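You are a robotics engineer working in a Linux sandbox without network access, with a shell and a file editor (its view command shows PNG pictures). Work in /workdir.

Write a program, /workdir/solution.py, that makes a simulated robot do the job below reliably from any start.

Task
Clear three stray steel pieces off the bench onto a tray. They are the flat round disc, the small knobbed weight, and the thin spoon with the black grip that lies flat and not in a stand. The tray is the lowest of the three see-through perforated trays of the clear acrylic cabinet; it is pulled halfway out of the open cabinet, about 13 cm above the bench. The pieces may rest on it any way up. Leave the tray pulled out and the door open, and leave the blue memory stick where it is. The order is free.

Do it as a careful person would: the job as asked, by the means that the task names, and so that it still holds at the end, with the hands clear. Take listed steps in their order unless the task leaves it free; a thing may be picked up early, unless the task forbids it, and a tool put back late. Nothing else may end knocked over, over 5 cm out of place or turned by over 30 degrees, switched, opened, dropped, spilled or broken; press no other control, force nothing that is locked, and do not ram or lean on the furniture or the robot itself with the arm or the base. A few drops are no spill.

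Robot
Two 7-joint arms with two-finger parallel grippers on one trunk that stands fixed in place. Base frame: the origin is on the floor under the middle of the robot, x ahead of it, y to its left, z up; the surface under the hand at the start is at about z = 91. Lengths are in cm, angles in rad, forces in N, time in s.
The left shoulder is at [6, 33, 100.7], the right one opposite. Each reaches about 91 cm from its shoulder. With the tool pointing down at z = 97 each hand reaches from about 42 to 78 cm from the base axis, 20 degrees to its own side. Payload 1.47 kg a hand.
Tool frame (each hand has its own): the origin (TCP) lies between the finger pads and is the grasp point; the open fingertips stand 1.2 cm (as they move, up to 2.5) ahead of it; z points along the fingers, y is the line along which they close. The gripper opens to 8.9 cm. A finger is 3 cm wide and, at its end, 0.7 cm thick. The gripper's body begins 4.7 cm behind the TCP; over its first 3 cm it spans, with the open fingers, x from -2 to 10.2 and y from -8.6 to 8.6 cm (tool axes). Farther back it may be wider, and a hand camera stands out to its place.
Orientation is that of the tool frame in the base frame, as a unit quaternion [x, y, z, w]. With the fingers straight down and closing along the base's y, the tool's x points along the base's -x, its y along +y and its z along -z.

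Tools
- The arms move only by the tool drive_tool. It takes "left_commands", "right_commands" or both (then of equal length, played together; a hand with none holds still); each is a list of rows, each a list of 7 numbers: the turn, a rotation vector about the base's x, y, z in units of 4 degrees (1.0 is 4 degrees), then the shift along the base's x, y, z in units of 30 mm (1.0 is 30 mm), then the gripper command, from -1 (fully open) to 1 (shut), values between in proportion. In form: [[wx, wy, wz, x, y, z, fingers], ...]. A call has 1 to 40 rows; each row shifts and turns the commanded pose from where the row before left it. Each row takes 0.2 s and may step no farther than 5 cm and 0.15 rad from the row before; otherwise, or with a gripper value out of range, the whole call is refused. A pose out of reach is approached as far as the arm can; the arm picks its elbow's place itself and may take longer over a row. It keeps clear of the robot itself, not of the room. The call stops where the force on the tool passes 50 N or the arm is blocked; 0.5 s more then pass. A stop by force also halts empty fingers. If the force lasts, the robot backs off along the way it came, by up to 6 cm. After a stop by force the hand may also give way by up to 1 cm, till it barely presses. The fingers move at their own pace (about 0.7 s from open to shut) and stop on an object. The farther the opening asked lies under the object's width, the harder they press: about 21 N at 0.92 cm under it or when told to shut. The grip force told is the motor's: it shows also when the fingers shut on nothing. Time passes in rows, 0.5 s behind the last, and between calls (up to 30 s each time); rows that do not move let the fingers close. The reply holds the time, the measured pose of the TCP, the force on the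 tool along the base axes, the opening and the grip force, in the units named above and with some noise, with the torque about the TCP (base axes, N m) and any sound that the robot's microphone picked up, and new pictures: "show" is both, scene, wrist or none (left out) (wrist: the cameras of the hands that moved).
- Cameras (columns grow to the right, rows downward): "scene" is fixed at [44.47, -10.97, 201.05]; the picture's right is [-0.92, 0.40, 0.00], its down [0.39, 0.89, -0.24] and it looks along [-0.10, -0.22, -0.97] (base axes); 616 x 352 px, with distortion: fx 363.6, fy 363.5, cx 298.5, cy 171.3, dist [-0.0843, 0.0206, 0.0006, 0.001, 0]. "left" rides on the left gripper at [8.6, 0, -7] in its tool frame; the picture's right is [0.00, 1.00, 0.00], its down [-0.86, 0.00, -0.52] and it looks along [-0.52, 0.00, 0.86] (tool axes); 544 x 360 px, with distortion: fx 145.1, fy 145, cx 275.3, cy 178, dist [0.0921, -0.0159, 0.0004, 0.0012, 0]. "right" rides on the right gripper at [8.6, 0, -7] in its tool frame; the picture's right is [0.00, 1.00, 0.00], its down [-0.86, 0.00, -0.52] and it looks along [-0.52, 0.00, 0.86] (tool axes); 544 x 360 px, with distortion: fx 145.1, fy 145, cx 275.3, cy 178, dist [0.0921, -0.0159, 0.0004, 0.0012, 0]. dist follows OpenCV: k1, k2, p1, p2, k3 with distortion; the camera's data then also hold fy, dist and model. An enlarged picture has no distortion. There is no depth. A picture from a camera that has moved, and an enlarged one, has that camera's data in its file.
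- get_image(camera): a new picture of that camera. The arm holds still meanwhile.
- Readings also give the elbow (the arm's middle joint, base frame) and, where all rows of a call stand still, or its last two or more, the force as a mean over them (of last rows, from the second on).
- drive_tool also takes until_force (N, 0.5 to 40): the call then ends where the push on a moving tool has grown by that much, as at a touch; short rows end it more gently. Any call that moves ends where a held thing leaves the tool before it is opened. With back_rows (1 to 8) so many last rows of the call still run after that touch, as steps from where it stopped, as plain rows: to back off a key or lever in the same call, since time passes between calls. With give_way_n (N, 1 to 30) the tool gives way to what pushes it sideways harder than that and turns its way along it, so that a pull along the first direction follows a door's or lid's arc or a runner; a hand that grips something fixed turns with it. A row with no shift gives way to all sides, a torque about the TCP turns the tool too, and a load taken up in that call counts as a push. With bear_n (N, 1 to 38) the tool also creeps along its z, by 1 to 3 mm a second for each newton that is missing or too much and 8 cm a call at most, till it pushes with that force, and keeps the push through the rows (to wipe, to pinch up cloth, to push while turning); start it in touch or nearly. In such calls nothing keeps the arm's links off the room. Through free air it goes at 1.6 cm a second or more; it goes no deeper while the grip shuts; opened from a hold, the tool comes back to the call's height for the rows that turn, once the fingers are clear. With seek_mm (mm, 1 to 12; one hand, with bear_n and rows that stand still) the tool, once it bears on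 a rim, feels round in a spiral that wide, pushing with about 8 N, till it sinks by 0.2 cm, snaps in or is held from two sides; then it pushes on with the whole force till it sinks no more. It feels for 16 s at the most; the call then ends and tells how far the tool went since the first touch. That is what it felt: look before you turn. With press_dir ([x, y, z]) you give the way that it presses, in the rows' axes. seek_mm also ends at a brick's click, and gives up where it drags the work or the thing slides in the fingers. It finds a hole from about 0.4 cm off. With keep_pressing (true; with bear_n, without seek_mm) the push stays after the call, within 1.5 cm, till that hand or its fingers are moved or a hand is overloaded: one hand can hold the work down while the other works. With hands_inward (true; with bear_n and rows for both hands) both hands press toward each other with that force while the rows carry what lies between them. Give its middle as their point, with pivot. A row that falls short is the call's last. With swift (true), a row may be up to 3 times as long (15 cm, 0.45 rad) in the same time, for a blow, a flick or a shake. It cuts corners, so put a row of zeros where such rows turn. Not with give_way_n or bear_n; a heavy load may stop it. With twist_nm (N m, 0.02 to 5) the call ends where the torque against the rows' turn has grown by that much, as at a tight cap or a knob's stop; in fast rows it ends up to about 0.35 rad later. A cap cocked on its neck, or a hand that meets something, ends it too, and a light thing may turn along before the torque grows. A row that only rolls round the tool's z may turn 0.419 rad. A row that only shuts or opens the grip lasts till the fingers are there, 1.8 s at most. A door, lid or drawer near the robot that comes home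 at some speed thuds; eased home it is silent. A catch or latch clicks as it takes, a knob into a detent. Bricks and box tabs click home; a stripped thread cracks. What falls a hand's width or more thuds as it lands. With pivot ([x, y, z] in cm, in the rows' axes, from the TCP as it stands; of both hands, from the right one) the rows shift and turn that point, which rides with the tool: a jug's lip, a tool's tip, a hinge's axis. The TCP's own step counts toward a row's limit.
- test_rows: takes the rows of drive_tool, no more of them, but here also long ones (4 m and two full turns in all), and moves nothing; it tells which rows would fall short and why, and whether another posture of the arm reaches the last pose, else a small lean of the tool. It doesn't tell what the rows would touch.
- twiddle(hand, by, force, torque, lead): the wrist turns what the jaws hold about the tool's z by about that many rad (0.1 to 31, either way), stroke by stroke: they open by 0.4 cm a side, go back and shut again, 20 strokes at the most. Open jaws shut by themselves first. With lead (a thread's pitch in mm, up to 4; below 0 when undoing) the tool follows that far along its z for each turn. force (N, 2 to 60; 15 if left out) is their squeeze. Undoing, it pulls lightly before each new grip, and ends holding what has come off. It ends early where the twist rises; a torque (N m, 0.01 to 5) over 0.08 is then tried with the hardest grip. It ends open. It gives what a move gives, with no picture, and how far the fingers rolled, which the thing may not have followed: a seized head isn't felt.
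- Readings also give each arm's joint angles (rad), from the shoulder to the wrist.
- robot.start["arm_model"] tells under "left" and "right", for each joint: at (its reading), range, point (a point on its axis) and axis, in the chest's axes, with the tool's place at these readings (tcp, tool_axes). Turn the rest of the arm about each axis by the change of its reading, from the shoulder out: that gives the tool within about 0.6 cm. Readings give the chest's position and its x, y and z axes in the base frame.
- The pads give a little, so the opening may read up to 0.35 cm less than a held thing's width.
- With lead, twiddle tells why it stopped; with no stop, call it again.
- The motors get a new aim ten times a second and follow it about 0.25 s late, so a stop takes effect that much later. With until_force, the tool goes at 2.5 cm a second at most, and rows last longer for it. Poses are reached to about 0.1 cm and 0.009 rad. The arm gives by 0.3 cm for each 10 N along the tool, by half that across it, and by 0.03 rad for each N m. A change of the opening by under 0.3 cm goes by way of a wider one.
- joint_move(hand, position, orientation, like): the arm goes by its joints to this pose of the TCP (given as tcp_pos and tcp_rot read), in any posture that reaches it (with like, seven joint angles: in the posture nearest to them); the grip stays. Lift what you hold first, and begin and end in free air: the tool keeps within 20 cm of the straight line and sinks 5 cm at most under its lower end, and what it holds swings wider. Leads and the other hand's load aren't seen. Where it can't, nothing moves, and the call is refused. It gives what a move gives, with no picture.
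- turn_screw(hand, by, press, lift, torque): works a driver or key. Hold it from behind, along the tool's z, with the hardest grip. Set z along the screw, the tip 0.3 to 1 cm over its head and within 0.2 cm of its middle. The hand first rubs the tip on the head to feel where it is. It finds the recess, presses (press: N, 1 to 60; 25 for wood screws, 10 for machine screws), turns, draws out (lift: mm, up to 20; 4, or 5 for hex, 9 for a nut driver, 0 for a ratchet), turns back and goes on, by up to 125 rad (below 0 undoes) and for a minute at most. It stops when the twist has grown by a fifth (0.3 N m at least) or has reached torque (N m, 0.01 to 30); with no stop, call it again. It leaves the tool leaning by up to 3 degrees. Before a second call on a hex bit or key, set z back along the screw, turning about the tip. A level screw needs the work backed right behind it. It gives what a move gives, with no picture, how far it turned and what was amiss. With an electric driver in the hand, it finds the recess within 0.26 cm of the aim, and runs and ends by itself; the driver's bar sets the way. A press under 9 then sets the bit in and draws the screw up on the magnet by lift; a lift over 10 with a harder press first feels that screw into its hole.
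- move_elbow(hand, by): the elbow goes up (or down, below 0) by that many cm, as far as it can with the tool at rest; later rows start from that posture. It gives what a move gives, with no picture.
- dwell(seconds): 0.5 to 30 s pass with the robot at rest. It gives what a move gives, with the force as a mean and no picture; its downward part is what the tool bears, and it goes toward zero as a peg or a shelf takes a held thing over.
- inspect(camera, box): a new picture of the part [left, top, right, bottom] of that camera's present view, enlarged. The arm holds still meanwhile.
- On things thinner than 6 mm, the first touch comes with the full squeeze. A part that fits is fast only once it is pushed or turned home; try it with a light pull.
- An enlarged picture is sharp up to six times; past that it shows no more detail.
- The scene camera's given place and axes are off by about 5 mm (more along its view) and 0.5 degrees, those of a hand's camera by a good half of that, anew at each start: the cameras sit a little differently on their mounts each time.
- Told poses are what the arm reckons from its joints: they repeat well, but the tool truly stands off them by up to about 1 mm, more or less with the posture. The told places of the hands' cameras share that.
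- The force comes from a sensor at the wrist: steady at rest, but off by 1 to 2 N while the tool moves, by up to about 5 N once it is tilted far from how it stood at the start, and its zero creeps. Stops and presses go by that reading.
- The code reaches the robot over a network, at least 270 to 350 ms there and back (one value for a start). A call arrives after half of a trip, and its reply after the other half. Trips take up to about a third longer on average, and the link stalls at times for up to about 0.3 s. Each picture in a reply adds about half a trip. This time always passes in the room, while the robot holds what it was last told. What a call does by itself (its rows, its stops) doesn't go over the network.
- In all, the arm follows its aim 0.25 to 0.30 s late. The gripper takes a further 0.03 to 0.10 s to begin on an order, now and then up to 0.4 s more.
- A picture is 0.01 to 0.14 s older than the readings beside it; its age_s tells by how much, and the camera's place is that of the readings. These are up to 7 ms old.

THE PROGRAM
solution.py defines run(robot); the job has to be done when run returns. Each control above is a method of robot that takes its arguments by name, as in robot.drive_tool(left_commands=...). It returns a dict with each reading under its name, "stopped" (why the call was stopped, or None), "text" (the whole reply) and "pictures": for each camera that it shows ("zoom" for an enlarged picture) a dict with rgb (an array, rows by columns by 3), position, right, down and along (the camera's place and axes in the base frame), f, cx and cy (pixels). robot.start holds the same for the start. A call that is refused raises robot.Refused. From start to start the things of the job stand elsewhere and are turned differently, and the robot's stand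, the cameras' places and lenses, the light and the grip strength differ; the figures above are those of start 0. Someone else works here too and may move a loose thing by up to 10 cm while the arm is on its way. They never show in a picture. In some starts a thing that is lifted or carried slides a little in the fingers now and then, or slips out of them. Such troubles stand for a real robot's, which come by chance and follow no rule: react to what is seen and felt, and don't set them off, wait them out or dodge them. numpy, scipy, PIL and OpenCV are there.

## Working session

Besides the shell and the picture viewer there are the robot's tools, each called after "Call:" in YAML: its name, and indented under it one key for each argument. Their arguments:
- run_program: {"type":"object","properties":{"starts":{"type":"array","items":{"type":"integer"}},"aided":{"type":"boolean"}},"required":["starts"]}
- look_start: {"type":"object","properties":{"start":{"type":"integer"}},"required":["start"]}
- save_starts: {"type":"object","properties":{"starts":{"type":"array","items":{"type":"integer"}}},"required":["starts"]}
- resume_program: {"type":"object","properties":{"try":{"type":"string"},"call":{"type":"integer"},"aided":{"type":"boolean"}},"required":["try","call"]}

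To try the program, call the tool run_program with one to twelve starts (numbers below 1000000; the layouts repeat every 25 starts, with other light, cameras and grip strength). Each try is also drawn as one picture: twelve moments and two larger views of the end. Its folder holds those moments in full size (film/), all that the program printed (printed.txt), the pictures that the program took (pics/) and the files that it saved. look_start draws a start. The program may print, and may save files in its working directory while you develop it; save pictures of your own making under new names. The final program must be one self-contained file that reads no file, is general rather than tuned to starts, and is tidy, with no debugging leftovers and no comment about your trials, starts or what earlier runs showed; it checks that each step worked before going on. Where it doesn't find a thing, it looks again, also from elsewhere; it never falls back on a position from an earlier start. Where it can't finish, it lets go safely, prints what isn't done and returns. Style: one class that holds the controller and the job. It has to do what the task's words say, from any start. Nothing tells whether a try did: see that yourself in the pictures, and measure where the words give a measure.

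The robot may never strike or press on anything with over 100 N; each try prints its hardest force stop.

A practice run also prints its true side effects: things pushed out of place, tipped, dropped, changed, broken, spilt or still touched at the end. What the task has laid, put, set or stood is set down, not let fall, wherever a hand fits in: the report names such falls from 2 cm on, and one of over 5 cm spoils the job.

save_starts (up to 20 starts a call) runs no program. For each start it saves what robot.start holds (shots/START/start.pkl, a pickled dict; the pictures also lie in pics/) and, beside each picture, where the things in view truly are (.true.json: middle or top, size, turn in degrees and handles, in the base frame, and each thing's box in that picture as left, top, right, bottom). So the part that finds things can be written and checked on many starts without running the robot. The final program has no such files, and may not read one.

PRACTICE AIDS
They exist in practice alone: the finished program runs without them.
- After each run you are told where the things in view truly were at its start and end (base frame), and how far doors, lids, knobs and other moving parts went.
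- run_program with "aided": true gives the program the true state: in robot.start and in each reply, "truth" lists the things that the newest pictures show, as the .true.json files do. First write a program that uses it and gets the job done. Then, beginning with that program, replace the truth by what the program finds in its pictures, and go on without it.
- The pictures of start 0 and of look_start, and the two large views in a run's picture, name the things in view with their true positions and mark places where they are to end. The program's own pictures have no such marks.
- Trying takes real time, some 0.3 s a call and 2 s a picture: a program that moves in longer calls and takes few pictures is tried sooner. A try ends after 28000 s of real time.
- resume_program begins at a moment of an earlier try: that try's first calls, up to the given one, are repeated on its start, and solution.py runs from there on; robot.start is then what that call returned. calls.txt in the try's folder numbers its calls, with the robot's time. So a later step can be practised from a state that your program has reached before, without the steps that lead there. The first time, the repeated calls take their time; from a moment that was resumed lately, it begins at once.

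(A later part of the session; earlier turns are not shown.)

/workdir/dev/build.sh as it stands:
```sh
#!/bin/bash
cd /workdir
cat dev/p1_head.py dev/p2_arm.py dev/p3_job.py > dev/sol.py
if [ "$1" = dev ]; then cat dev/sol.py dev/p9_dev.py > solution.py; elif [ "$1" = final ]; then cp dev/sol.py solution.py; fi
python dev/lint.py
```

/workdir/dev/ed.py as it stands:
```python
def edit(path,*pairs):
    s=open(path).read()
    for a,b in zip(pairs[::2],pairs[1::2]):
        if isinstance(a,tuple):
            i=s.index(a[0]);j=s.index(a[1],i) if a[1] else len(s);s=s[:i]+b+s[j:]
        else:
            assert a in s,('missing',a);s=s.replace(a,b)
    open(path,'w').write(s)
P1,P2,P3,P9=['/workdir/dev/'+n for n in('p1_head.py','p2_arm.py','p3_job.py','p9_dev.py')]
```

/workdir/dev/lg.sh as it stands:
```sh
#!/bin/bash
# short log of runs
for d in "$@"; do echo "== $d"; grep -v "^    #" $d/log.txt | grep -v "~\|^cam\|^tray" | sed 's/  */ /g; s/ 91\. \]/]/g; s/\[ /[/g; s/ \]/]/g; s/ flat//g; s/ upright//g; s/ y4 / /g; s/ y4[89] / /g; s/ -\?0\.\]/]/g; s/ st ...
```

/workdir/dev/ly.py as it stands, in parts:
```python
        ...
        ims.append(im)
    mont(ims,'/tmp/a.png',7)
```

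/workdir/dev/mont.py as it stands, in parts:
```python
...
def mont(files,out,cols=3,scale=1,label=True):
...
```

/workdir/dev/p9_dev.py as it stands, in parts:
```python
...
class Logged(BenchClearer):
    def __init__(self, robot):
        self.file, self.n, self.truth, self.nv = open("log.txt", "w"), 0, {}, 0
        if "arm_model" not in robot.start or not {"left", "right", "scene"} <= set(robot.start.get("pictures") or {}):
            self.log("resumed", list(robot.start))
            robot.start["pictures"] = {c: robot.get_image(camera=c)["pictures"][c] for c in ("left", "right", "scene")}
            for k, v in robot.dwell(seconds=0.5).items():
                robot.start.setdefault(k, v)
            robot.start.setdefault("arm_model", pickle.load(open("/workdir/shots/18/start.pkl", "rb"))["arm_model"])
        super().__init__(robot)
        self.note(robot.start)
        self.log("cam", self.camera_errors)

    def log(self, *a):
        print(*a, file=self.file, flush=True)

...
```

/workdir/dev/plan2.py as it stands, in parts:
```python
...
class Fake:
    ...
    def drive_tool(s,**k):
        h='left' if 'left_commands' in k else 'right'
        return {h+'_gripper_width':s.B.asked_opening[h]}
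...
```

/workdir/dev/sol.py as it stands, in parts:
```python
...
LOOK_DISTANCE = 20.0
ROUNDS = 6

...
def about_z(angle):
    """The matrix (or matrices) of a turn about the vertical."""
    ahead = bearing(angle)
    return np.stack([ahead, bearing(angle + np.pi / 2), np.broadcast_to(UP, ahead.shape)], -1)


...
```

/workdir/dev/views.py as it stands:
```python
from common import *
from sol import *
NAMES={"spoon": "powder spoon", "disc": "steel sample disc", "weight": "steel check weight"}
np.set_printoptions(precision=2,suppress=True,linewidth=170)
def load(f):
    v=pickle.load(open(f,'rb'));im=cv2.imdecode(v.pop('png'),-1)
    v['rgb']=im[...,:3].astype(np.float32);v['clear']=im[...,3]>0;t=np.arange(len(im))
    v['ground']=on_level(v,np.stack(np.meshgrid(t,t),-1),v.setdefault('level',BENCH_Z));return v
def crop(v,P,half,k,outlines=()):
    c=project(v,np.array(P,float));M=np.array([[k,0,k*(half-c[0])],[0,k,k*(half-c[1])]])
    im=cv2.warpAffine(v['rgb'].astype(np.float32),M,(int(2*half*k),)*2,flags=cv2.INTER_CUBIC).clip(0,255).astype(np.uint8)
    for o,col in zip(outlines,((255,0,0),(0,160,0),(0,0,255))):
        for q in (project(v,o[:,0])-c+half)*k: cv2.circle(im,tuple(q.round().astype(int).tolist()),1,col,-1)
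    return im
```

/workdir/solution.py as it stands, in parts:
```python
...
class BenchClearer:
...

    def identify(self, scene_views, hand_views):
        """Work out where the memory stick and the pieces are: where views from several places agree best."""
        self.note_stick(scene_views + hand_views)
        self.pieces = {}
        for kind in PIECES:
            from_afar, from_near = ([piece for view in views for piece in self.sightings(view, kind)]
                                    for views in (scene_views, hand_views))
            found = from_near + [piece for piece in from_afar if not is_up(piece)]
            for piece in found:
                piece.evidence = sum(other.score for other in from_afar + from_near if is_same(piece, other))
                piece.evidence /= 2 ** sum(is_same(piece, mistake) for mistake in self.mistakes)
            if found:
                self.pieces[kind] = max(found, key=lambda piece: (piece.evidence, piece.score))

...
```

```bash
cd /workdir && grep -h "^cam" runs/01[2-7]*/log.txt | sed 's/array//g; s/[(){}]//g; s/  */ /g' | awk '{$1="";print}' | tr -d "'" | sed 's/left://; s/right://' | tr '\n' ';' | tr -d ' '; echo; dev/lg.sh runs/017_start18 | grep "close\|pick\|TROUB" | cut -c1-110; grep -A14 "pick disc left w0" runs/017_start18/log.txt | cut -c1-190
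```

```text
[0.25,0.2,0.03],[0.25,-0.23,-0.03];[-0.12,0.08,-0.45],[-0.25,-0.05,-0.12];[0.22,-0.15,0.15],[0.25,-0.25,0.2];[-0.12,0.03,0.17],[0.05,-0.12,0.03];[0.32,0.08,-0.24],[0.08,0.12,0.08];[0.57,-0.03,-0.48],[0.,-0.08,-0.31];[-0.05,0.15,0.2],[0.15,0.08,0.23];[-0.03,-0.15,-0.32],[0.05,0.37,0.08];[-0.05,-0.08,-0.06],[0.49,0.09,-0.57];[-0.09,-0.12,0.32],[0.05,0.05,0.03];[-0.15,-0.52,0.43],[-0.09,0.03,-0.05];[0.45,-0.03,-0.6],[-0.11,0.2,0.51];[0.28,0.43,-0.15],[0.,-0.03,-0.];[0.57,-0.03,-0.48],[0.,-0.08,-0.31];[0.2,0.2,0.09],[-0.2,-0.08,0.37];[0.05,-0.03,0.05],[-0.15,0.2,0.55];[-0.15,0.17,0.26],[0.65,0.12,-0.41];[0.17,0.,0.11],[-0.83,0.05,1.08];[-0.05,0.11,0.2],[-0.14,0.29,0.56];[0.11,-0.05,-0.6],[0.2,0.15,0.11];[0.23,0.15,-0.25],[0.31,-0.12,0.05];[0.09,0.03,-0.35],[0.24,0.05,-0.05];[-0.14,0.05,-0.48],[-0.03,0.32,-0.32];[-0.,0.12,-0.15],[0.16,0.4,0.15];[1.22,-0.7,0.65],[-0.07,0.09,0.];[1.84,-0.23,-0.04],[-0.02,0.11,-0.];[1.05,-0.68,0.82],[-0.39,0.12,0.03];
v4 close weight [8.7 19.3] s0.30 err[0.8 -1.3]
v5 close weight [8.7 19.2] s0.29 err[0.7 -1.4]
pick weight left w2.2/5.0 cost 1.9 h-86>-75 t55
v6 close weight [8.1 -4.3 104.2] s0.32 err[1. -1.2]
v7 close disc [5.8 11.8] s0.49 err[1.6 0.7]
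pick disc left w0.0/0.0 cost 10.5 h4>4 t70
TROUBLE the disc had to be drawn into the open
v10 close disc [-3.1 11.1] y3 s0.46 err[1.4 0.5]
pick disc left w5.0/7.8 cost 1.9 h4>-75 t45
TROUBLE stopped in row 11 (left hand): the held thing left the tool; the commanded pose is now the measured on
v13 close disc [-5.9 11.] s0.45 err[1.3 0.5]
pick disc left w5.0/7.8 cost 1.6 h4>-90 t45
TROUBLE stopped in row 3 (left hand): the held thing left the tool; the commanded pose is now the measured one
v16 close disc [-6.5 10.1] s0.39 err[1.3 -0.9]
pick disc left w5.0/7.8 cost 0.9 h-56>-60 t30
TROUBLE the fingers missed the disc
v19 close disc [-6.9 11.7] s0.42 err[1.4 -0.9]
pick disc left w5.0/7.8 cost 0.9 h-56>-60 t30
TROUBLE the fingers missed the disc
v22 close disc [-8. 15.4] s0.34 err[0.5 1.2]
pick disc left w5.0/7.8 cost 1.1 h49>-45 t30
TROUBLE stopped in row 14 (left hand): the held thing left the tool; the commanded pose is now the measured on
pick disc left w0.0/0.0 cost 10.5 h4>4 t70 [54.89 -5.26 93.88] [45.89 -5.26 93.88]
    #61 t360.1 drive l 1  [46.12 -5.67 97.63  0.    1.22] F [0.3, 0.2, -0.3] w 0.0   
    #62 t365.4 drive l 22 5 [55.01 -5.21 94.7   0.    1.22] F [0.1, 0.2, -0.3] w 0.0   
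    #63 t367.4 drive l 8 2.5 [54.94 -5.31 94.03  0.    1.22] F [0.3, 0.3, 0.4] w 0.0  stopped in row 6 (left hand): the force on the tool changed by as much as was asked; the commanded pose 
    #64 t373.1 drive l 24  [46.07 -5.38 94.01 -0.01  1.23] F [2.0, 0.0, 4.2] w 0.0   
      ~ steel sample disc [56.6, -6.0, 91.4] -> [47.7, -6.1, 91.4] 180 162.0
    #65 t378.2 drive l 21 8 [37.51 -5.25 97.5  -0.01  1.22] F [0.2, 0.4, -0.6] w 0.0   
TROUBLE the disc had to be drawn into the open
    #66 t380.1 drive l 1  [37.49 -5.26 97.49 -0.01  1.22] F [0.1, 0.1, -0.4] w 8.87   
    #67 t382.1 joint l 0  [ 46.12 -10.73 110.37   0.22   0.94] F [0.2, 0.3, -0.4] w 8.87 dq0.06  
    #68 t384.1 joint l 0  [ 49.09 -15.41 121.22  -0.08   0.55] F [0.2, 0.2, -0.4] w 8.87 dq0.01  
  view 8 left 2
    #74 t390.2 joint l 0  [ 50.51  27.85 126.94   0.92   0.26] F [0.2, 0.5, -0.4] w 8.87 dq0.13  
    #75 t393.1 joint l 0  [ 25.99  44.48 126.75   1.82   0.  ] F [0.1, 0.4, -0.4] w 8.87 dq0.01  
  view 9 scene 3
```

```bash
cd /workdir; python - <<'E'
import re,glob,numpy as np
for f in sorted(glob.glob('runs/01[23]*/log.txt')):
    L=open(f).read().split('\n');cam=None;E={'left':[],'right':[]}
    for l in L:
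        m=re.match(r'\s+view \d+ (\w+)',l)
        if m: cam=m[1]
        m=re.match(r'close (\w).*err\[(.*)\]',l)
        if m: e=np.array(m[2].split(),float);E[cam].append('%s%.1f'%(m[1],np.linalg.norm(e[:2])))
    print(f[5:-8],'L',*E['left'],'R',*E['right'])
E
```

```text
012_start1 L s0.1 s0.0 d0.1 d0.1 w0.1 w0.1 R
012_start10 L s0.2 s0.1 d0.2 d0.1 w0.1 w0.1 R
012_start13 L s0.1 s0.0 d0.3 d0.2 d0.2 d0.1 R w0.1 w0.1
012_start17 L R d0.3 w0.2 w0.1 d0.2 d0.2 s0.1 s0.1
012_start18 L s0.2 s0.1 d0.0 d0.1 d0.1 w0.1 w0.1 R
012_start2 L s0.1 s0.2 d0.1 R
012_start21 L R d0.4 d0.4 s0.0 s0.0 w0.6 w0.4
012_start3 L R s0.1 s0.1 s0.1 d0.1 d0.2 w0.2 w0.2
013_start11 L d0.2 R w0.1 w0.1 s0.1 d0.1 d0.1
013_start12 L d0.2 d0.1 s0.3 s0.2 R w0.3 w0.2
013_start14 L d0.1 d0.1 d0.1 d0.1 R s0.2 s0.1 w0.1
013_start16 L w0.1 w0.1 d0.1 s0.1 s0.0 d0.1 d0.2 d0.1 R
013_start19 L w0.2 d0.2 d0.2 s0.1 s0.2 R
013_start2 L d0.2 d0.1 s0.1 s0.3 w0.2 w0.2 R
013_start4 L w0.2 w0.1 d0.1 d0.1 s0.2 s0.2 R
013_start5 L w0.1 w0.1 d0.1 d0.1 s0.1 s0.1 R
013_start7 L w0.1 w0.0 d0.1 s0.1 s0.1 d0.1 d0.1 d0.0 R
013_start8 L w0.2 w0.2 d0.1 s0.3 s0.1 d0.1 d0.2 d0.2 R
```

```bash
cd /workdir/dev && python - <<'E'
from ed import *
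edit(P1,'ROUNDS = 6','ROUNDS = 10')
edit(P9,'''            self.log("resumed", list(robot.start))
''','''            robot.drive_tool(left_commands=[[0] * 6 + [-1]], right_commands=[[0] * 6 + [-1]])
''','''                robot.start.setdefault(k, v)''','''                robot.start[k] = robot.start[k] if k == "pictures" else v''')
E
./build.sh dev
```

```text
long lines 5
```

Call:
run_program:
  starts: [25,31,34,40,45,47,48,49,46,42]
  aided: true

```text
start 25: the program ran to its end; ended at 224 s after 102 calls; force stops 0; side effects: none; picture: runs/018_start25/film.png
truly, at the start (base frame, cm): powder spoon middle [35.4, -39.6, 92.4], turned 46.0 degrees; lower acrylic shelf top [52.2, -64.1, 104.2], turned -139.0 degrees; steel sample disc middle [53.2, -13.2, 91.4], turned 144.0 degrees; steel check weight middle [47.3, -45.9, 93.0], turned -137.0 degrees; acrylic cabinet door middle [22.3, -63.2, 116.3], turned to 100.0 degrees (shut 0.0, open 100.0); lower acrylic tray middle [51.7, -63.5, 103.9], slid to 17.0 (shut 0.0, open 17.0)
truly, at the end (base frame, cm): powder spoon middle [58.6, -51.9, 105.6], turned -72.0 degrees; lower acrylic shelf top [52.2, -64.1, 104.2], turned -139.0 degrees; steel sample disc middle [48.1, -54.8, 104.6], turned 95.0 degrees; steel check weight middle [43.7, -61.2, 106.2], turned -155.0 degrees; acrylic cabinet door middle [22.3, -63.2, 116.3], turned to 100.0 degrees (shut 0.0, open 100.0); lower acrylic tray middle [51.7, -63.5, 103.9], slid to 17.0 (shut 0.0, open 17.0)
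truly, parts that move: acrylic cabinet door turns from 0 (shut) to 100 (open) degrees: 100 at the start, 100 to 100 on the way, 100 at the end; lower acrylic tray slides from 0 (shut) to 170 (open) mm: 170 at the start, 170 to 170 on the way, 170 at the end; top acrylic tray slides from 0 (shut) to 170 (open) mm: 0 at the start, 0 to 0 on the way, 0 at the end; middle acrylic tray slides from 0 (shut) to 170 (open) mm: 0 at the start, 0 to 0 on the way, 0 at the end; balance power key slides from 0 (shut) to 2 (open) mm: -0 at the start, -0 to -0 on the way, -0 at the end; green water tap turns from 0 (shut) to 180 (open) degrees: 0 at the start, 0 to 0 on the way, 0 at the end
Looking again: the weight isn't where it should be
All three pieces are on the tray.

start 31: the program ran to its end; ended at 213 s after 109 calls; force stops 0; side effects: none; picture: runs/018_start31/film.png
truly, at the start (base frame, cm): powder spoon middle [58.0, -3.0, 92.4], turned 91.0 degrees; lower acrylic shelf top [87.2, -8.4, 104.2], turned -94.0 degrees; steel sample disc middle [69.6, 15.1, 91.4], turned -20.0 degrees; steel check weight middle [73.4, -2.3, 93.0], turned 173.0 degrees; acrylic cabinet door middle [65.5, -28.9, 116.3], turned to 100.0 degrees (shut 0.0, open 100.0)
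truly, at the end (base frame, cm): powder spoon middle [79.8, 2.6, 105.6], turned -173.0 degrees; lower acrylic shelf top [87.2, -8.4, 104.2], turned -94.0 degrees; steel sample disc middle [77.8, -4.8, 104.6], turned -54.0 degrees; steel check weight middle [79.3, -12.4, 106.2], turned 154.0 degrees; acrylic cabinet door middle [65.5, -28.9, 116.3], turned to 100.0 degrees (shut 0.0, open 100.0)
truly, parts that move: acrylic cabinet door turns from 0 (shut) to 100 (open) degrees: 100 at the start, 100 to 100 on the way, 100 at the end; lower acrylic tray slides from 0 (shut) to 170 (open) mm: 170 at the start, 170 to 170 on the way, 170 at the end; middle acrylic tray slides from 0 (shut) to 170 (open) mm: 0 at the start, 0 to 0 on the way, 0 at the end; top acrylic tray slides from 0 (shut) to 170 (open) mm: 0 at the start, 0 to 0 on the way, 0 at the end; balance power key slides from 0 (shut) to 2 (open) mm: -0 at the start, -0 to -0 on the way, -0 at the end; green water tap turns from 0 (shut) to 180 (open) degrees: 0 at the start, 0 to 0 on the way, 0 at the end
All three pieces are on the tray.

start 34: the program ran to its end; ended at 251 s after 120 calls; force stops 0; side effects: none; picture: runs/018_start34/film.png
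truly, at the start (base frame, cm): powder spoon middle [38.0, -13.0, 92.4], turned 91.0 degrees; lower acrylic shelf top [67.2, -18.4, 104.2], turned -94.0 degrees; steel sample disc middle [53.0, 3.9, 91.4], turned 106.0 degrees; steel check weight middle [36.7, 14.1, 93.0], turned -149.0 degrees; acrylic cabinet door middle [45.5, -38.9, 116.3], turned to 100.0 degrees (shut 0.0, open 100.0); blue memory stick middle [53.0, 12.8, 91.5], turned -90.0 degrees; lower acrylic tray middle [66.4, -18.4, 103.9], slid to 17.0 (shut 0.0, open 17.0)
truly, at the end (base frame, cm): powder spoon middle [60.0, -6.2, 105.6], turned 177.0 degrees; lower acrylic shelf top [67.2, -18.4, 104.2], turned -94.0 degrees; steel sample disc middle [58.1, -15.0, 104.6], turned 147.0 degrees; steel check weight middle [57.4, -22.2, 106.2], turned -108.0 degrees; balance front door middle [59.2, 62.0, 109.9], slid to 0.0 (shut 0.0, open 16.0); acrylic cabinet door middle [45.5, -38.9, 116.3], turned to 100.0 degrees (shut 0.0, open 100.0)
truly, parts that move: acrylic cabinet door turns from 0 (shut) to 100 (open) degrees: 100 at the start, 100 to 100 on the way, 100 at the end; lower acrylic tray slides from 0 (shut) to 170 (open) mm: 170 at the start, 170 to 170 on the way, 170 at the end; balance power key slides from 0 (shut) to 2 (open) mm: -0 at the start, -0 to -0 on the way, -0 at the end; balance front door slides from 0 (shut) to 160 (open) mm: 0 at the start, 0 to 0 on the way, 0 at the end; top acrylic tray slides from 0 (shut) to 170 (open) mm: 0 at the start, 0 to 0 on the way, 0 at the end; middle acrylic tray slides from 0 (shut) to 170 (open) mm: 0 at the start, 0 to 0 on the way, 0 at the end; balance tare key slides from 0 (shut) to 2 (open) mm: -0 at the start, -0 to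 -0 on the way, -0 at the end; balance calibrate key slides from 0 (shut) to 2 (open) mm: -0 at the start, -0 to -0 on the way, -0 at the end
All three pieces are on the tray.

start 40: the program ran to its end; ended at 207 s after 106 calls; force stops 0; side effects: none; picture: runs/018_start40/film.png
truly, at the start (base frame, cm): powder spoon middle [71.4, 3.6, 92.4], turned 136.0 degrees; lower acrylic shelf top [95.9, 20.4, 104.2], turned -49.0 degrees; steel sample disc middle [70.3, 41.9, 91.4], turned 44.0 degrees; steel check weight middle [73.1, 27.0, 93.0], turned -29.0 degrees
truly, at the end (base frame, cm): powder spoon middle [81.3, 24.9, 105.6], turned -129.0 degrees; lower acrylic shelf top [95.9, 20.4, 104.2], turned -49.0 degrees; steel sample disc middle [86.7, 19.5, 104.6], turned 40.0 degrees; steel check weight middle [88.4, 11.1, 106.2], turned -32.0 degrees; balance power key middle [48.2, 61.7, 95.9], slid to -0.0 (shut 0.0, open 0.2); balance tare key middle [51.0, 64.5, 95.9], slid to -0.0 (shut 0.0, open 0.2)
truly, parts that move: balance front door slides from 0 (shut) to 160 (open) mm: 0 at the start, 0 to 0 on the way, 0 at the end; balance power key slides from 0 (shut) to 2 (open) mm: -0 at the start, -0 to -0 on the way, -0 at the end; weighing pan slides from 0 (shut) to 3 (open) mm: 0 at the start, 0 to 0 on the way, 0 at the end; balance tare key slides from 0 (shut) to 2 (open) mm: -0 at the start, -0 to -0 on the way, -0 at the end; acrylic cabinet door turns from 0 (shut) to 100 (open) degrees: 100 at the start, 100 to 100 on the way, 100 at the end; lower acrylic tray slides from 0 (shut) to 170 (open) mm: 170 at the start, 170 to 170 on the way, 170 at the end; middle acrylic tray slides from 0 (shut) to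 170 (open) mm: 0 at the start, 0 to 0 on the way, 0 at the end; top acrylic tray slides from 0 (shut) to 170 (open) mm: 0 at the start, 0 to 0 on the way, 0 at the end
All three pieces are on the tray.

start 45: the program ran to its end; ended at 210 s after 103 calls; force stops 0; side effects: none; picture: runs/018_start45/film.png
truly, at the start (base frame, cm): powder spoon middle [58.0, -3.0, 92.4], turned 91.0 degrees; lower acrylic shelf top [87.2, -8.4, 104.2], turned -94.0 degrees; steel sample disc middle [47.8, 22.0, 91.4], turned -57.0 degrees; steel check weight middle [72.6, 13.8, 93.0], turned -84.0 degrees; acrylic cabinet door middle [65.5, -28.9, 116.3], turned to 100.0 degrees (shut 0.0, open 100.0)
truly, at the end (base frame, cm): powder spoon middle [79.6, 2.6, 105.6], turned -173.0 degrees; lower acrylic shelf top [87.2, -8.4, 104.2], turned -94.0 degrees; steel sample disc middle [77.6, -4.9, 104.6], turned -46.0 degrees; steel check weight middle [75.1, -12.1, 106.2], turned -103.0 degrees; acrylic cabinet door middle [65.5, -28.9, 116.3], turned to 100.0 degrees (shut 0.0, open 100.0)
truly, parts that move: acrylic cabinet door turns from 0 (shut) to 100 (open) degrees: 100 at the start, 100 to 100 on the way, 100 at the end; lower acrylic tray slides from 0 (shut) to 170 (open) mm: 170 at the start, 170 to 170 on the way, 170 at the end; top acrylic tray slides from 0 (shut) to 170 (open) mm: 0 at the start, 0 to 0 on the way, 0 at the end; middle acrylic tray slides from 0 (shut) to 170 (open) mm: 0 at the start, 0 to 0 on the way, 0 at the end; balance power key slides from 0 (shut) to 2 (open) mm: -0 at the start, -0 to -0 on the way, -0 at the end; balance tare key slides from 0 (shut) to 2 (open) mm: -0 at the start, -0 to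 -0 on the way, -0 at the end; balance calibrate key slides from 0 (shut) to 2 (open) mm: -0 at the start, -0 to -0 on the way, -0 at the end; green water tap turns from 0 (shut) to 180 (open) degrees: 0 at the start, 0 to 0 on the way, 0 at the end
All three pieces are on the tray.

start 47: the program ran to its end; ended at 210 s after 105 calls; force stops 0; side effects: none; picture: runs/018_start47/film.png
truly, at the start (base frame, cm): powder spoon middle [58.0, -3.0, 92.4], turned 91.0 degrees; lower acrylic shelf top [87.2, -8.4, 104.2], turned -94.0 degrees; steel sample disc middle [51.3, 20.7, 91.4], turned 28.0 degrees; steel check weight middle [66.9, -4.8, 93.0], turned -151.0 degrees; acrylic cabinet door middle [65.5, -28.9, 116.3], turned to 100.0 degrees (shut 0.0, open 100.0)
truly, at the end (base frame, cm): powder spoon middle [79.5, 2.9, 105.6], turned -173.0 degrees; lower acrylic shelf top [87.2, -8.4, 104.2], turned -94.0 degrees; steel sample disc middle [77.2, -3.9, 104.6], turned 23.0 degrees; steel check weight middle [74.9, -11.7, 106.2], turned -153.0 degrees; acrylic cabinet door middle [65.5, -28.9, 116.3], turned to 100.0 degrees (shut 0.0, open 100.0)
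truly, parts that move: acrylic cabinet door turns from 0 (shut) to 100 (open) degrees: 100 at the start, 100 to 100 on the way, 100 at the end; lower acrylic tray slides from 0 (shut) to 170 (open) mm: 170 at the start, 170 to 170 on the way, 170 at the end; middle acrylic tray slides from 0 (shut) to 170 (open) mm: 0 at the start, 0 to 0 on the way, 0 at the end; top acrylic tray slides from 0 (shut) to 170 (open) mm: 0 at the start, 0 to 0 on the way, 0 at the end; green water tap turns from 0 (shut) to 180 (open) degrees: 0 at the start, 0 to 0 on the way, 0 at the end
All three pieces are on the tray.

start 48: the program ran to its end; ended at 316 s after 162 calls; force stops 0; side effects: none; picture: runs/018_start48/film.png
truly, at the start (base frame, cm): powder spoon middle [58.0, -8.0, 92.4], turned 91.0 degrees; lower acrylic shelf top [87.2, -13.4, 104.2], turned -94.0 degrees; steel sample disc middle [57.1, 10.1, 91.4], turned -142.0 degrees; steel check weight middle [59.5, 25.6, 93.0], turned -111.0 degrees; acrylic cabinet door middle [65.5, -33.9, 116.3], turned to 100.0 degrees (shut 0.0, open 100.0)
truly, at the end (base frame, cm): powder spoon middle [80.0, -1.1, 105.6], turned 176.0 degrees; lower acrylic shelf top [87.2, -13.4, 104.2], turned -94.0 degrees; steel sample disc middle [75.8, -9.6, 104.6], turned -165.0 degrees; steel check weight middle [75.1, -17.1, 106.2], turned 172.0 degrees; acrylic cabinet door middle [65.5, -33.9, 116.3], turned to 100.0 degrees (shut 0.0, open 100.0)
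truly, parts that move: acrylic cabinet door turns from 0 (shut) to 100 (open) degrees: 100 at the start, 100 to 100 on the way, 100 at the end; lower acrylic tray slides from 0 (shut) to 170 (open) mm: 170 at the start, 169.9 to 170 on the way, 169.9 at the end; top acrylic tray slides from 0 (shut) to 170 (open) mm: 0 at the start, 0 to 0 on the way, 0 at the end; middle acrylic tray slides from 0 (shut) to 170 (open) mm: 0 at the start, 0 to 0 on the way, 0 at the end; balance power key slides from 0 (shut) to 2 (open) mm: -0 at the start, -0 to -0 on the way, -0 at the end; balance tare key slides from 0 (shut) to 2 (open) mm: -0 at the start, -0 to -0 on the way, -0 at the end; balance calibrate key slides from 0 (shut) to 2 (open) mm: -0 at the start, -0 to -0 on the way, -0 at the end; balance print key slides from 0 (shut) to 2 (open) mm: -0 at the start, -0 to -0 on the way, -0 at the end
Looking again: stopped in row 6 (right hand): the held thing left the tool; the commanded pose is now the measured one
Looking again: no way to take the disc
All three pieces are on the tray.

start 49: the program ran to its end; ended at 287 s after 142 calls; force stops 0; side effects: none; picture: runs/018_start49/film.png
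truly, at the start (base frame, cm): powder spoon middle [35.4, -39.6, 92.4], turned 46.0 degrees; lower acrylic shelf top [52.2, -64.1, 104.2], turned -139.0 degrees; steel sample disc middle [77.9, -23.6, 91.4], turned -171.0 degrees; steel check weight middle [41.9, -39.0, 93.0], turned -143.0 degrees; acrylic cabinet door middle [22.3, -63.2, 116.3], turned to 100.0 degrees (shut 0.0, open 100.0); lower acrylic tray middle [51.7, -63.5, 103.9], slid to 17.0 (shut 0.0, open 17.0)
truly, at the end (base frame, cm): powder spoon middle [46.7, -60.8, 105.6], turned -87.0 degrees; lower acrylic shelf top [52.2, -64.1, 104.2], turned -139.0 degrees; steel sample disc middle [48.0, -54.6, 104.6], turned 96.0 degrees; steel check weight middle [40.9, -58.3, 106.2], turned 128.0 degrees; acrylic cabinet door middle [22.3, -63.2, 116.3], turned to 100.0 degrees (shut 0.0, open 100.0); lower acrylic tray middle [51.7, -63.5, 103.9], slid to 17.0 (shut 0.0, open 17.0)
truly, parts that move: acrylic cabinet door turns from 0 (shut) to 100 (open) degrees: 100 at the start, 100 to 100 on the way, 100 at the end; lower acrylic tray slides from 0 (shut) to 170 (open) mm: 170 at the start, 169.9 to 170 on the way, 170 at the end; top acrylic tray slides from 0 (shut) to 170 (open) mm: 0 at the start, 0 to 0 on the way, 0 at the end; middle acrylic tray slides from 0 (shut) to 170 (open) mm: 0 at the start, 0 to 0 on the way, 0 at the end; balance power key slides from 0 (shut) to 2 (open) mm: -0 at the start, -0 to -0 on the way, -0 at the end; balance tare key slides from 0 (shut) to 2 (open) mm: -0 at the start, -0 to -0 on the way, -0 at the end; balance calibrate key slides from 0 (shut) to 2 (open) mm: -0 at the start, -0 to -0 on the way, -0 at the end; balance print key slides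 from 0 (shut) to 2 (open) mm: -0 at the start, -0 to -0 on the way, -0 at the end
Looking again: the fingers missed the disc
All three pieces are on the tray.

start 46: the program ran to its end; ended at 659 s after 316 calls; force stops 0; side effects: steel sample disc was let fall 2 cm into its place; picture: runs/018_start46/film.png
truly, at the start (base frame, cm): powder spoon middle [38.9, -36.1, 92.4], turned 46.0 degrees; lower acrylic shelf top [55.8, -60.6, 104.2], turned -139.0 degrees; steel sample disc middle [79.3, -27.2, 91.4], turned 175.0 degrees; steel check weight middle [56.4, -42.3, 93.0], turned 137.0 degrees; acrylic cabinet door middle [25.9, -59.7, 116.3], turned to 100.0 degrees (shut 0.0, open 100.0)
truly, at the end (base frame, cm): powder spoon middle [59.2, -46.6, 105.6], turned 131.0 degrees; lower acrylic shelf top [55.8, -60.6, 104.2], turned -139.0 degrees; steel sample disc middle [53.5, -48.2, 104.6], turned -170.0 degrees; steel check weight middle [45.8, -56.0, 106.2], turned 132.0 degrees; acrylic cabinet door middle [25.9, -59.7, 116.3], turned to 100.0 degrees (shut 0.0, open 100.0); lower acrylic tray middle [55.2, -60.0, 103.9], slid to 17.0 (shut 0.0, open 17.0)
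truly, parts that move: acrylic cabinet door turns from 0 (shut) to 100 (open) degrees: 100 at the start, 100 to 100 on the way, 100 at the end; lower acrylic tray slides from 0 (shut) to 170 (open) mm: 170 at the start, 170 to 170 on the way, 170 at the end; middle acrylic tray slides from 0 (shut) to 170 (open) mm: 0 at the start, 0 to 0 on the way, 0 at the end; top acrylic tray slides from 0 (shut) to 170 (open) mm: 0 at the start, 0 to 0 on the way, 0 at the end; balance power key slides from 0 (shut) to 2 (open) mm: -0 at the start, -0 to -0 on the way, -0 at the end; balance tare key slides from 0 (shut) to 2 (open) mm: -0 at the start, -0 to -0 on the way, -0 at the end; balance calibrate key slides from 0 (shut) to 2 (open) mm: -0 at the start, -0 to -0 on the way, -0 at the end; balance print key slides from 0 (shut) to 2 (open) mm: -0 at the start, -0 to -0 on the way, -0 at the end
Looking again: the weight isn't where it should be
Looking again: stopped in row 15 (right hand): the held thing left the tool; the commanded pose is now the measured one
Looking again: the fingers missed the spoon
Looking again: stopped in row 17 (right hand): the held thing left the tool; the commanded pose is now the measured one
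Looking again: joint_move was refused: it found no way there; nothing moved
All three pieces are on the tray.

start 42: the program ran to its end; ended at 278 s after 113 calls; force stops 0; side effects: none; picture: runs/018_start42/film.png
truly, at the start (base frame, cm): powder spoon middle [38.9, -36.1, 92.4], turned 46.0 degrees; lower acrylic shelf top [55.8, -60.6, 104.2], turned -139.0 degrees; steel sample disc middle [71.6, 2.4, 91.4], turned 136.0 degrees; steel check weight middle [60.0, -3.9, 93.0], turned -130.0 degrees; acrylic cabinet door middle [25.9, -59.7, 116.3], turned to 100.0 degrees (shut 0.0, open 100.0)
truly, at the end (base frame, cm): powder spoon middle [59.3, -46.9, 105.6], turned 131.0 degrees; lower acrylic shelf top [55.8, -60.6, 104.2], turned -139.0 degrees; steel sample disc middle [52.1, -48.0, 104.6], turned 118.0 degrees; steel check weight middle [44.7, -54.7, 106.2], turned -134.0 degrees; acrylic cabinet door middle [25.9, -59.7, 116.3], turned to 100.0 degrees (shut 0.0, open 100.0); lower acrylic tray middle [55.2, -60.0, 103.9], slid to 17.0 (shut 0.0, open 17.0)
truly, parts that move: acrylic cabinet door turns from 0 (shut) to 100 (open) degrees: 100 at the start, 100 to 100 on the way, 100 at the end; lower acrylic tray slides from 0 (shut) to 170 (open) mm: 170 at the start, 170 to 170 on the way, 170 at the end; middle acrylic tray slides from 0 (shut) to 170 (open) mm: 0 at the start, 0 to 0 on the way, 0 at the end; top acrylic tray slides from 0 (shut) to 170 (open) mm: 0 at the start, 0 to 0 on the way, 0 at the end; balance power key slides from 0 (shut) to 2 (open) mm: -0 at the start, -0 to -0 on the way, -0 at the end; balance tare key slides from 0 (shut) to 2 (open) mm: -0 at the start, -0 to -0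 on the way, -0 at the end; green water tap turns from 0 (shut) to 180 (open) degrees: 0 at the start, 0 to 0 on the way, 0 at the end; balance calibrate key slides from 0 (shut) to 2 (open) mm: -0 at the start, -0 to -0 on the way, -0 at the end
All three pieces are on the tray.
```

```bash
cd /workdir && cp solution.py dev/solution_018.py; dev/lg.sh runs/018_start{25,48,46} | sed 's/refined[^\n]*//; s/identify //; s/err/e/g' | cut -c1-200
```

```text
== runs/018_start25
v1 v2 v3 
10s spoon [-12. -1.6] y94 s0.51 e[-0.3 -0.1] | disc [-20.6 34.1] s0.45 e[-0.4 0.] | weight [0.2 8.2] s0.24 e[-0.2 -0.]
v4 close disc [-20.2 34.4] s0.39 e[-0. -0.1]
pick disc right w5.0/7.8 cost 1.5 h64>15 t30
v5 close disc [7.6 2.9 104.2] s0.29 e[-0.1 -0.2]
v6 close spoon [-12.1 -1.3] y94 s0.25 e[-0.1 0.1]
pick spoon right w3.2/6.0 cost 2.7 h-86>-180 t0
v7 close spoon [7.4 13. 104.2] y0 s0.25 e[0.1 -0.]
v8 close weight [0.3 8.4] s0.19 e[0. 0.]
pick weight right w2.2/5.0 cost 2.0 h-176>165 t-45
v9 TROUBLE the weight isn't where it should be
v10 v11 
9s spoon [7.2 12.8 104.2] y0 s0.47 e[-0.2 -0.1] | disc [7.4 3.1 104.2] s0.92 e[-0.1 0.] | weight [9.5 -4.5 104.2] s0.41 e[-0. -0.2]
end real 380 cpu 61 sim 218
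== runs/018_start48
v1 v2 v3 
6s spoon [-12.2 -1.8] y93 s0.46 e[0. -0.2] | disc [-14.7 21.2] s0.47 e[0. -0.1] | weight [-13.4 37.] s0.25 e[0. 0.]
v4 close weight [-13.3 37.] s0.47 e[0.2 0.]
pick weight right w2.2/5.0 cost 0.9 h49>-30 t30
v5 close weight [5.3 -4.6 104.2] s0.23 e[0.1 -0.1]
v6 close disc [-14.6 21.2] s0.46 e[0.1 -0.1]
pick disc right w5.0/7.8 cost 1.1 h49>-15 t45
TROUBLE stopped in row 6 (right hand): the held thing left the tool; the commanded pose is now the measured one
v7 v8 
8s spoon [-12.1 -1.8] y93 s0.50 e[0.1 -0.2] | disc [-6.9 11.1] y3 s0.99 e[0.1 -0.2] | weight [5.4 -4.6 104.2] y3 s0.91 e[0.2 -0.1]
v9 close spoon [-12.2 -1.8] y94 s0.39 e[-0.1 -0.2]
pick spoon left w3.2/6.0 cost 2.3 h-86>-15 t55
v10 close spoon [13.8 10.4 104.2] y165 s0.38 e[0. -0.1]
v11 close disc [-6.9 11.1] y3 s0.40 e[0.1 -0.1]
v12 close disc [-6.9 11.1] y3 s0.44 e[0.1 -0.2]
v13 close disc [-6.9 11.1] y3 s0.44 e[0.1 -0.2]
v14 close disc [-6.9 11.1] y3 s0.44 e[0.1 -0.2]
TROUBLE no way to take the disc
v15 v16 
8s spoon [13.8 10.3 104.2] y163 s0.70 e[0. -0.1] | disc [-6.9 11.1] s1.04 e[0.1 -0.2] | weight [5.3 -4.6 104.2] s0.86 e[0.2 -0.1]
v17 close disc [-7. 11.1] s0.40 e[0. -0.2]
pick disc left w5.0/7.8 cost 1.2 h-41>-30 t45
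v18 close disc [5.3 2.9 104.2] s0.38 e[-0. -0.1]
v19 v20 
8s spoon [13.8 10.5 104.2] y163 s0.69 e[0.1 -0.1] | disc [5.5 3. 104.2] y3 s1.01 e[0.1 -0.2] | weight [5.4 -4.4 104.2] y3 s0.87 e[0.2 -0.1]
end real 492 cpu 96 sim 311
== runs/018_start46
v1 v2 v3 
9s spoon [-12.1 -1.5] y93 s0.32 e[-0.1 0.] | disc [7. 39.9] s0.84 e[-0.3 0.5] | weight lying [9.8 -13.8 104.2] y-38 s0.07 e[-15.9 -22.5 12.3]
v4 5s spoon [-12. -1.7] y93 s0.75 e[-0.2 -0.1] | disc [7.5 39.6] s1.28 e[-0.2 -0.] | weight lying [-25.8 5.4] y-69 s0.21 e[-25.2 17. -0.9]
v5 TROUBLE the weight isn't where it should be
v6 v7 
7s spoon [-12.1 -1.7] y93 s0.34 e[-0.1 0.1] | disc [7.4 39.4] s0.92 e[-0.3 -0.]
v8 5s spoon [-12. -1.9] y94 s0.76 e[-0.2 -0.1] | disc [7.4 39.4] s1.38 e[-0.3 -0.] | weight [4. 12.3] s0.23 e[-0. -0.2]
v9 close disc [7.9 39.4] s0.32 e[0. -0.4]
pick disc right w5.0/7.8 cost 4.3 h-11>15 t45
TROUBLE stopped in row 15 (right hand): the held thing left the tool; the commanded pose is now the measured one
v10 v11 
5s spoon [-12.1 -1.5] y93 s0.34 e[-0.2 0.] | disc [4.5 39.8] s0.92 e[-0.4 0.4] | weight lying [9.5 -14.2 104.2] y-36 s0.04 e[-16.5 -22.5 12.3]
v12 5s spoon [-11.9 -1.7] y94 s0.77 e[-0.2 -0.2] | disc [4.5 39.8] s1.33 e[-0.4 0.4] | weight [3.9 12.5] s0.21 e[-0.1 -0.1]
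v13 close spoon [-12. -1.3] y94 s0.34 e[0. 0.1]
pick spoon right w3.2/6.0 cost 4.6 h-86>-180 t0
TROUBLE the fingers missed the spoon
v14 v15 
5s spoon [-11.4 -9.7] y94 s0.35 e[-0.2 0.] | disc [4.8 39.6] s0.93 e[-0.2 0.] | weight [-14.8 -0.2] s0.01 e[-21.9 5.7]
v16 6s spoon [-11.4 -9.7] y94 s0.41 e[-0.2 0.] | disc [4.8 39.6] s1.34 e[-0.2 0.] | weight [4. 12.3] s0.25 e[-0.1 -0.2]
v17 close disc [5.2 39.5] s0.30 e[0.1 -0.3]
pick disc right w5.0/7.8 cost 4.4 h4>15 t45
TROUBLE stopped in row 17 (right hand): the held thing left the tool; the commanded pose is now the measured one
v18 v19 
5s spoon [-11.5 -9.5] y94 s0.33 e[-0.1 0.] | disc [6.3 6.5 104.2] s0.76 e[-0.1 0.1] | weight [-14.6 -0.2] s0.00 e[-21.8 5.4]
v20 5s spoon [-11.5 -9.5] y94 s0.40 e[-0.1 0.] | disc [6.4 6.5 104.2] s1.21 e[-0. -0.] | weight [3.9 12.5] s0.19 e[-0.1 -0.1]
TROUBLE joint_move was refused: it found no way there; nothing moved
v21 v22 
3s spoon [-11.5 -9.5] y94 s0.32 e[-0.2 0.] | disc [6.3 6.6 104.2] s0.77 e[-0.1 0.] | weight [-14.9 -0.3] s0.05 e[-22.1 5.6]
v23 5s spoon [-11.5 -9.5] y94 s0.38 e[-0.2 0.] | disc [6.4 6.5 104.2] s1.28 e[-0.1 -0.1] | weight [4. 12.5] s0.20 e[-0. -0.2]
v24 close spoon [-11.4 -9.5] y94 s0.35 e[-0.1 -0.1]
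pick spoon right w3.2/4.4 cost 6.1 h-86>-15 t55
v25 close spoon [14. 10.5 104.2] y164 s0.34 e[0. -0.2]
v26 close weight [4.3 12.7] s0.28 e[0.3 -0.3]
pick weight right w2.2/5.0 cost 5.5 h-11>-15 t75
v27 close weight [7.4 -4.4 104.2] s0.24 e[0. -0.2]
v28 v29 
5s spoon [13.7 10.7 104.2] y165 s0.66 e[-0.1 0.1] | disc [6.3 6.6 104.2] s0.77 e[-0.1 0.] | weight [7.2 -4.4 104.2] s0.53 e[-0. -0.]
end real 1028 cpu 210 sim 658
```

```bash
cd /workdir && sed -n '/view 10 /,/view 15/p' runs/018_start48/log.txt | grep -v "close\|~" | cut -c1-130 | sed 's/F \[[^]]*\]//; s/  */ /g'; echo; sed -n '/view 20 /,/view 21/p' runs/018_start46/log.txt | grep -v "ident\|~" | sed 's/F \[[^]]*\]//; s/  */ /g' | cut -c1-130; grep -i -B1 "refus" runs/018_start46/calls.txt | cut -c1-400
```

```text
 view 10 left 1
 #96 t209.4 drive l 1 [ 76.82 -0.08 113.12 -0.32 0.96] w 7.85 
 #97 t212.3 joint l 0 [ 68.9 21.28 119.72 0.21 0.91] w 7.85 dq0.01 
 #98 t214.3 joint l 0 [ 58.22 2.6 100.65 -0.52 0.78] w 7.85 dq0.20 
 view 11 left 1
 #101 t218.3 joint l 0 [ 58.22 2.81 100.74 -0.52 0.79] w 7.85 dq0.20 
 view 12 left 1
 #104 t221.4 joint l 0 [ 58.23 2.8 100.74 -0.52 0.78] w 7.85 dq0.20 
 view 13 left 1
 #107 t224.8 joint l 0 [ 58.23 2.8 100.74 -0.52 0.78] w 7.85 dq0.20 
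 view 14 left 1
TROUBLE no way to take the disc
 #110 t229.0 joint l 0 [ 47.56 15.2 106.6 -0.41 0.39] w 7.85 dq0.00 
 #111 t230.9 joint l 0 [ 28.23 27.04 110.75 -0.26 0.01] w 7.85 dq0.01 
 #112 t234.0 joint r 0 [ 67.88 -11.06 121.42 -0.07 0.55] w 8.89 dq0.06 
 view 15 right 2

 view 20 left 2
 #220 t457.0 joint l 0 [ 47.01 10.1 124.95 -0.57 0.28] w 8.89 dq0.06 
 #221 t459.5 joint l 0 [ 28.28 26.97 126.75 -0.26 0. ] w 8.89 dq0.01 
 #222 t461.1 drive r 1 [ 29.02 -32.98 126.71 1.3 0. ] w 5.0 
 #223 t463.8 joint r 0 [ 21.91 -36.61 124. 0.55 -0.27] w 5.0 dq0.00 
TROUBLE joint_move was refused: it found no way there; nothing moved
 #225 t466.4 joint r 0 [ 25.9 -44.51 126.69 0.78 -0. ] w 5.0 dq0.02 
 #226 t469.1 joint l 0 [ 51.56 -0.04 125.73 -0.4 0.49] w 8.89 dq0.09 
 #227 t471.0 joint l 0 [ 39.65 -40.71 115.91 -0.85 0.95] w 8.89 dq0.03 
 view 21 left 2
```

```bash
cd /workdir/dev && export OMP_NUM_THREADS=1 OPENBLAS_NUM_THREADS=1 && cat > at.py <<'E'
from views import *
ims=[]
for a in sys.argv[1:]:
    f,*p=a.split(',');r,n=f.split(':');v=load('runs/%s/view%s.pkl'%(r.replace('_','_start'),n));t=v['tray'];h=float(p[2]) if len(p)>2 else 7
    im=crop(v,t.origin+about_z(t.yaw)@(float(p[0]),float(p[1]),v['level']+1.5),10*h,15/h);cv2.putText(im,a+v['camera'],(3,15),0,0.5,(255,0,0));ims.append(im)
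mont(ims,'/tmp/a.png',min(4,len(ims)))
E
python at.py 018_46:04a,-25.8,5.4 018_46:02a,-25.8,5.4 018_46:02b,9.8,-13.8 018_25:09a,9.5,-4.5 018_46:02a,4,12.3 018_46:03a,4,12.3 018_46:04a,4,12.3 018_46:21a,-14.9,-0.3
```

```text
(no output)
```

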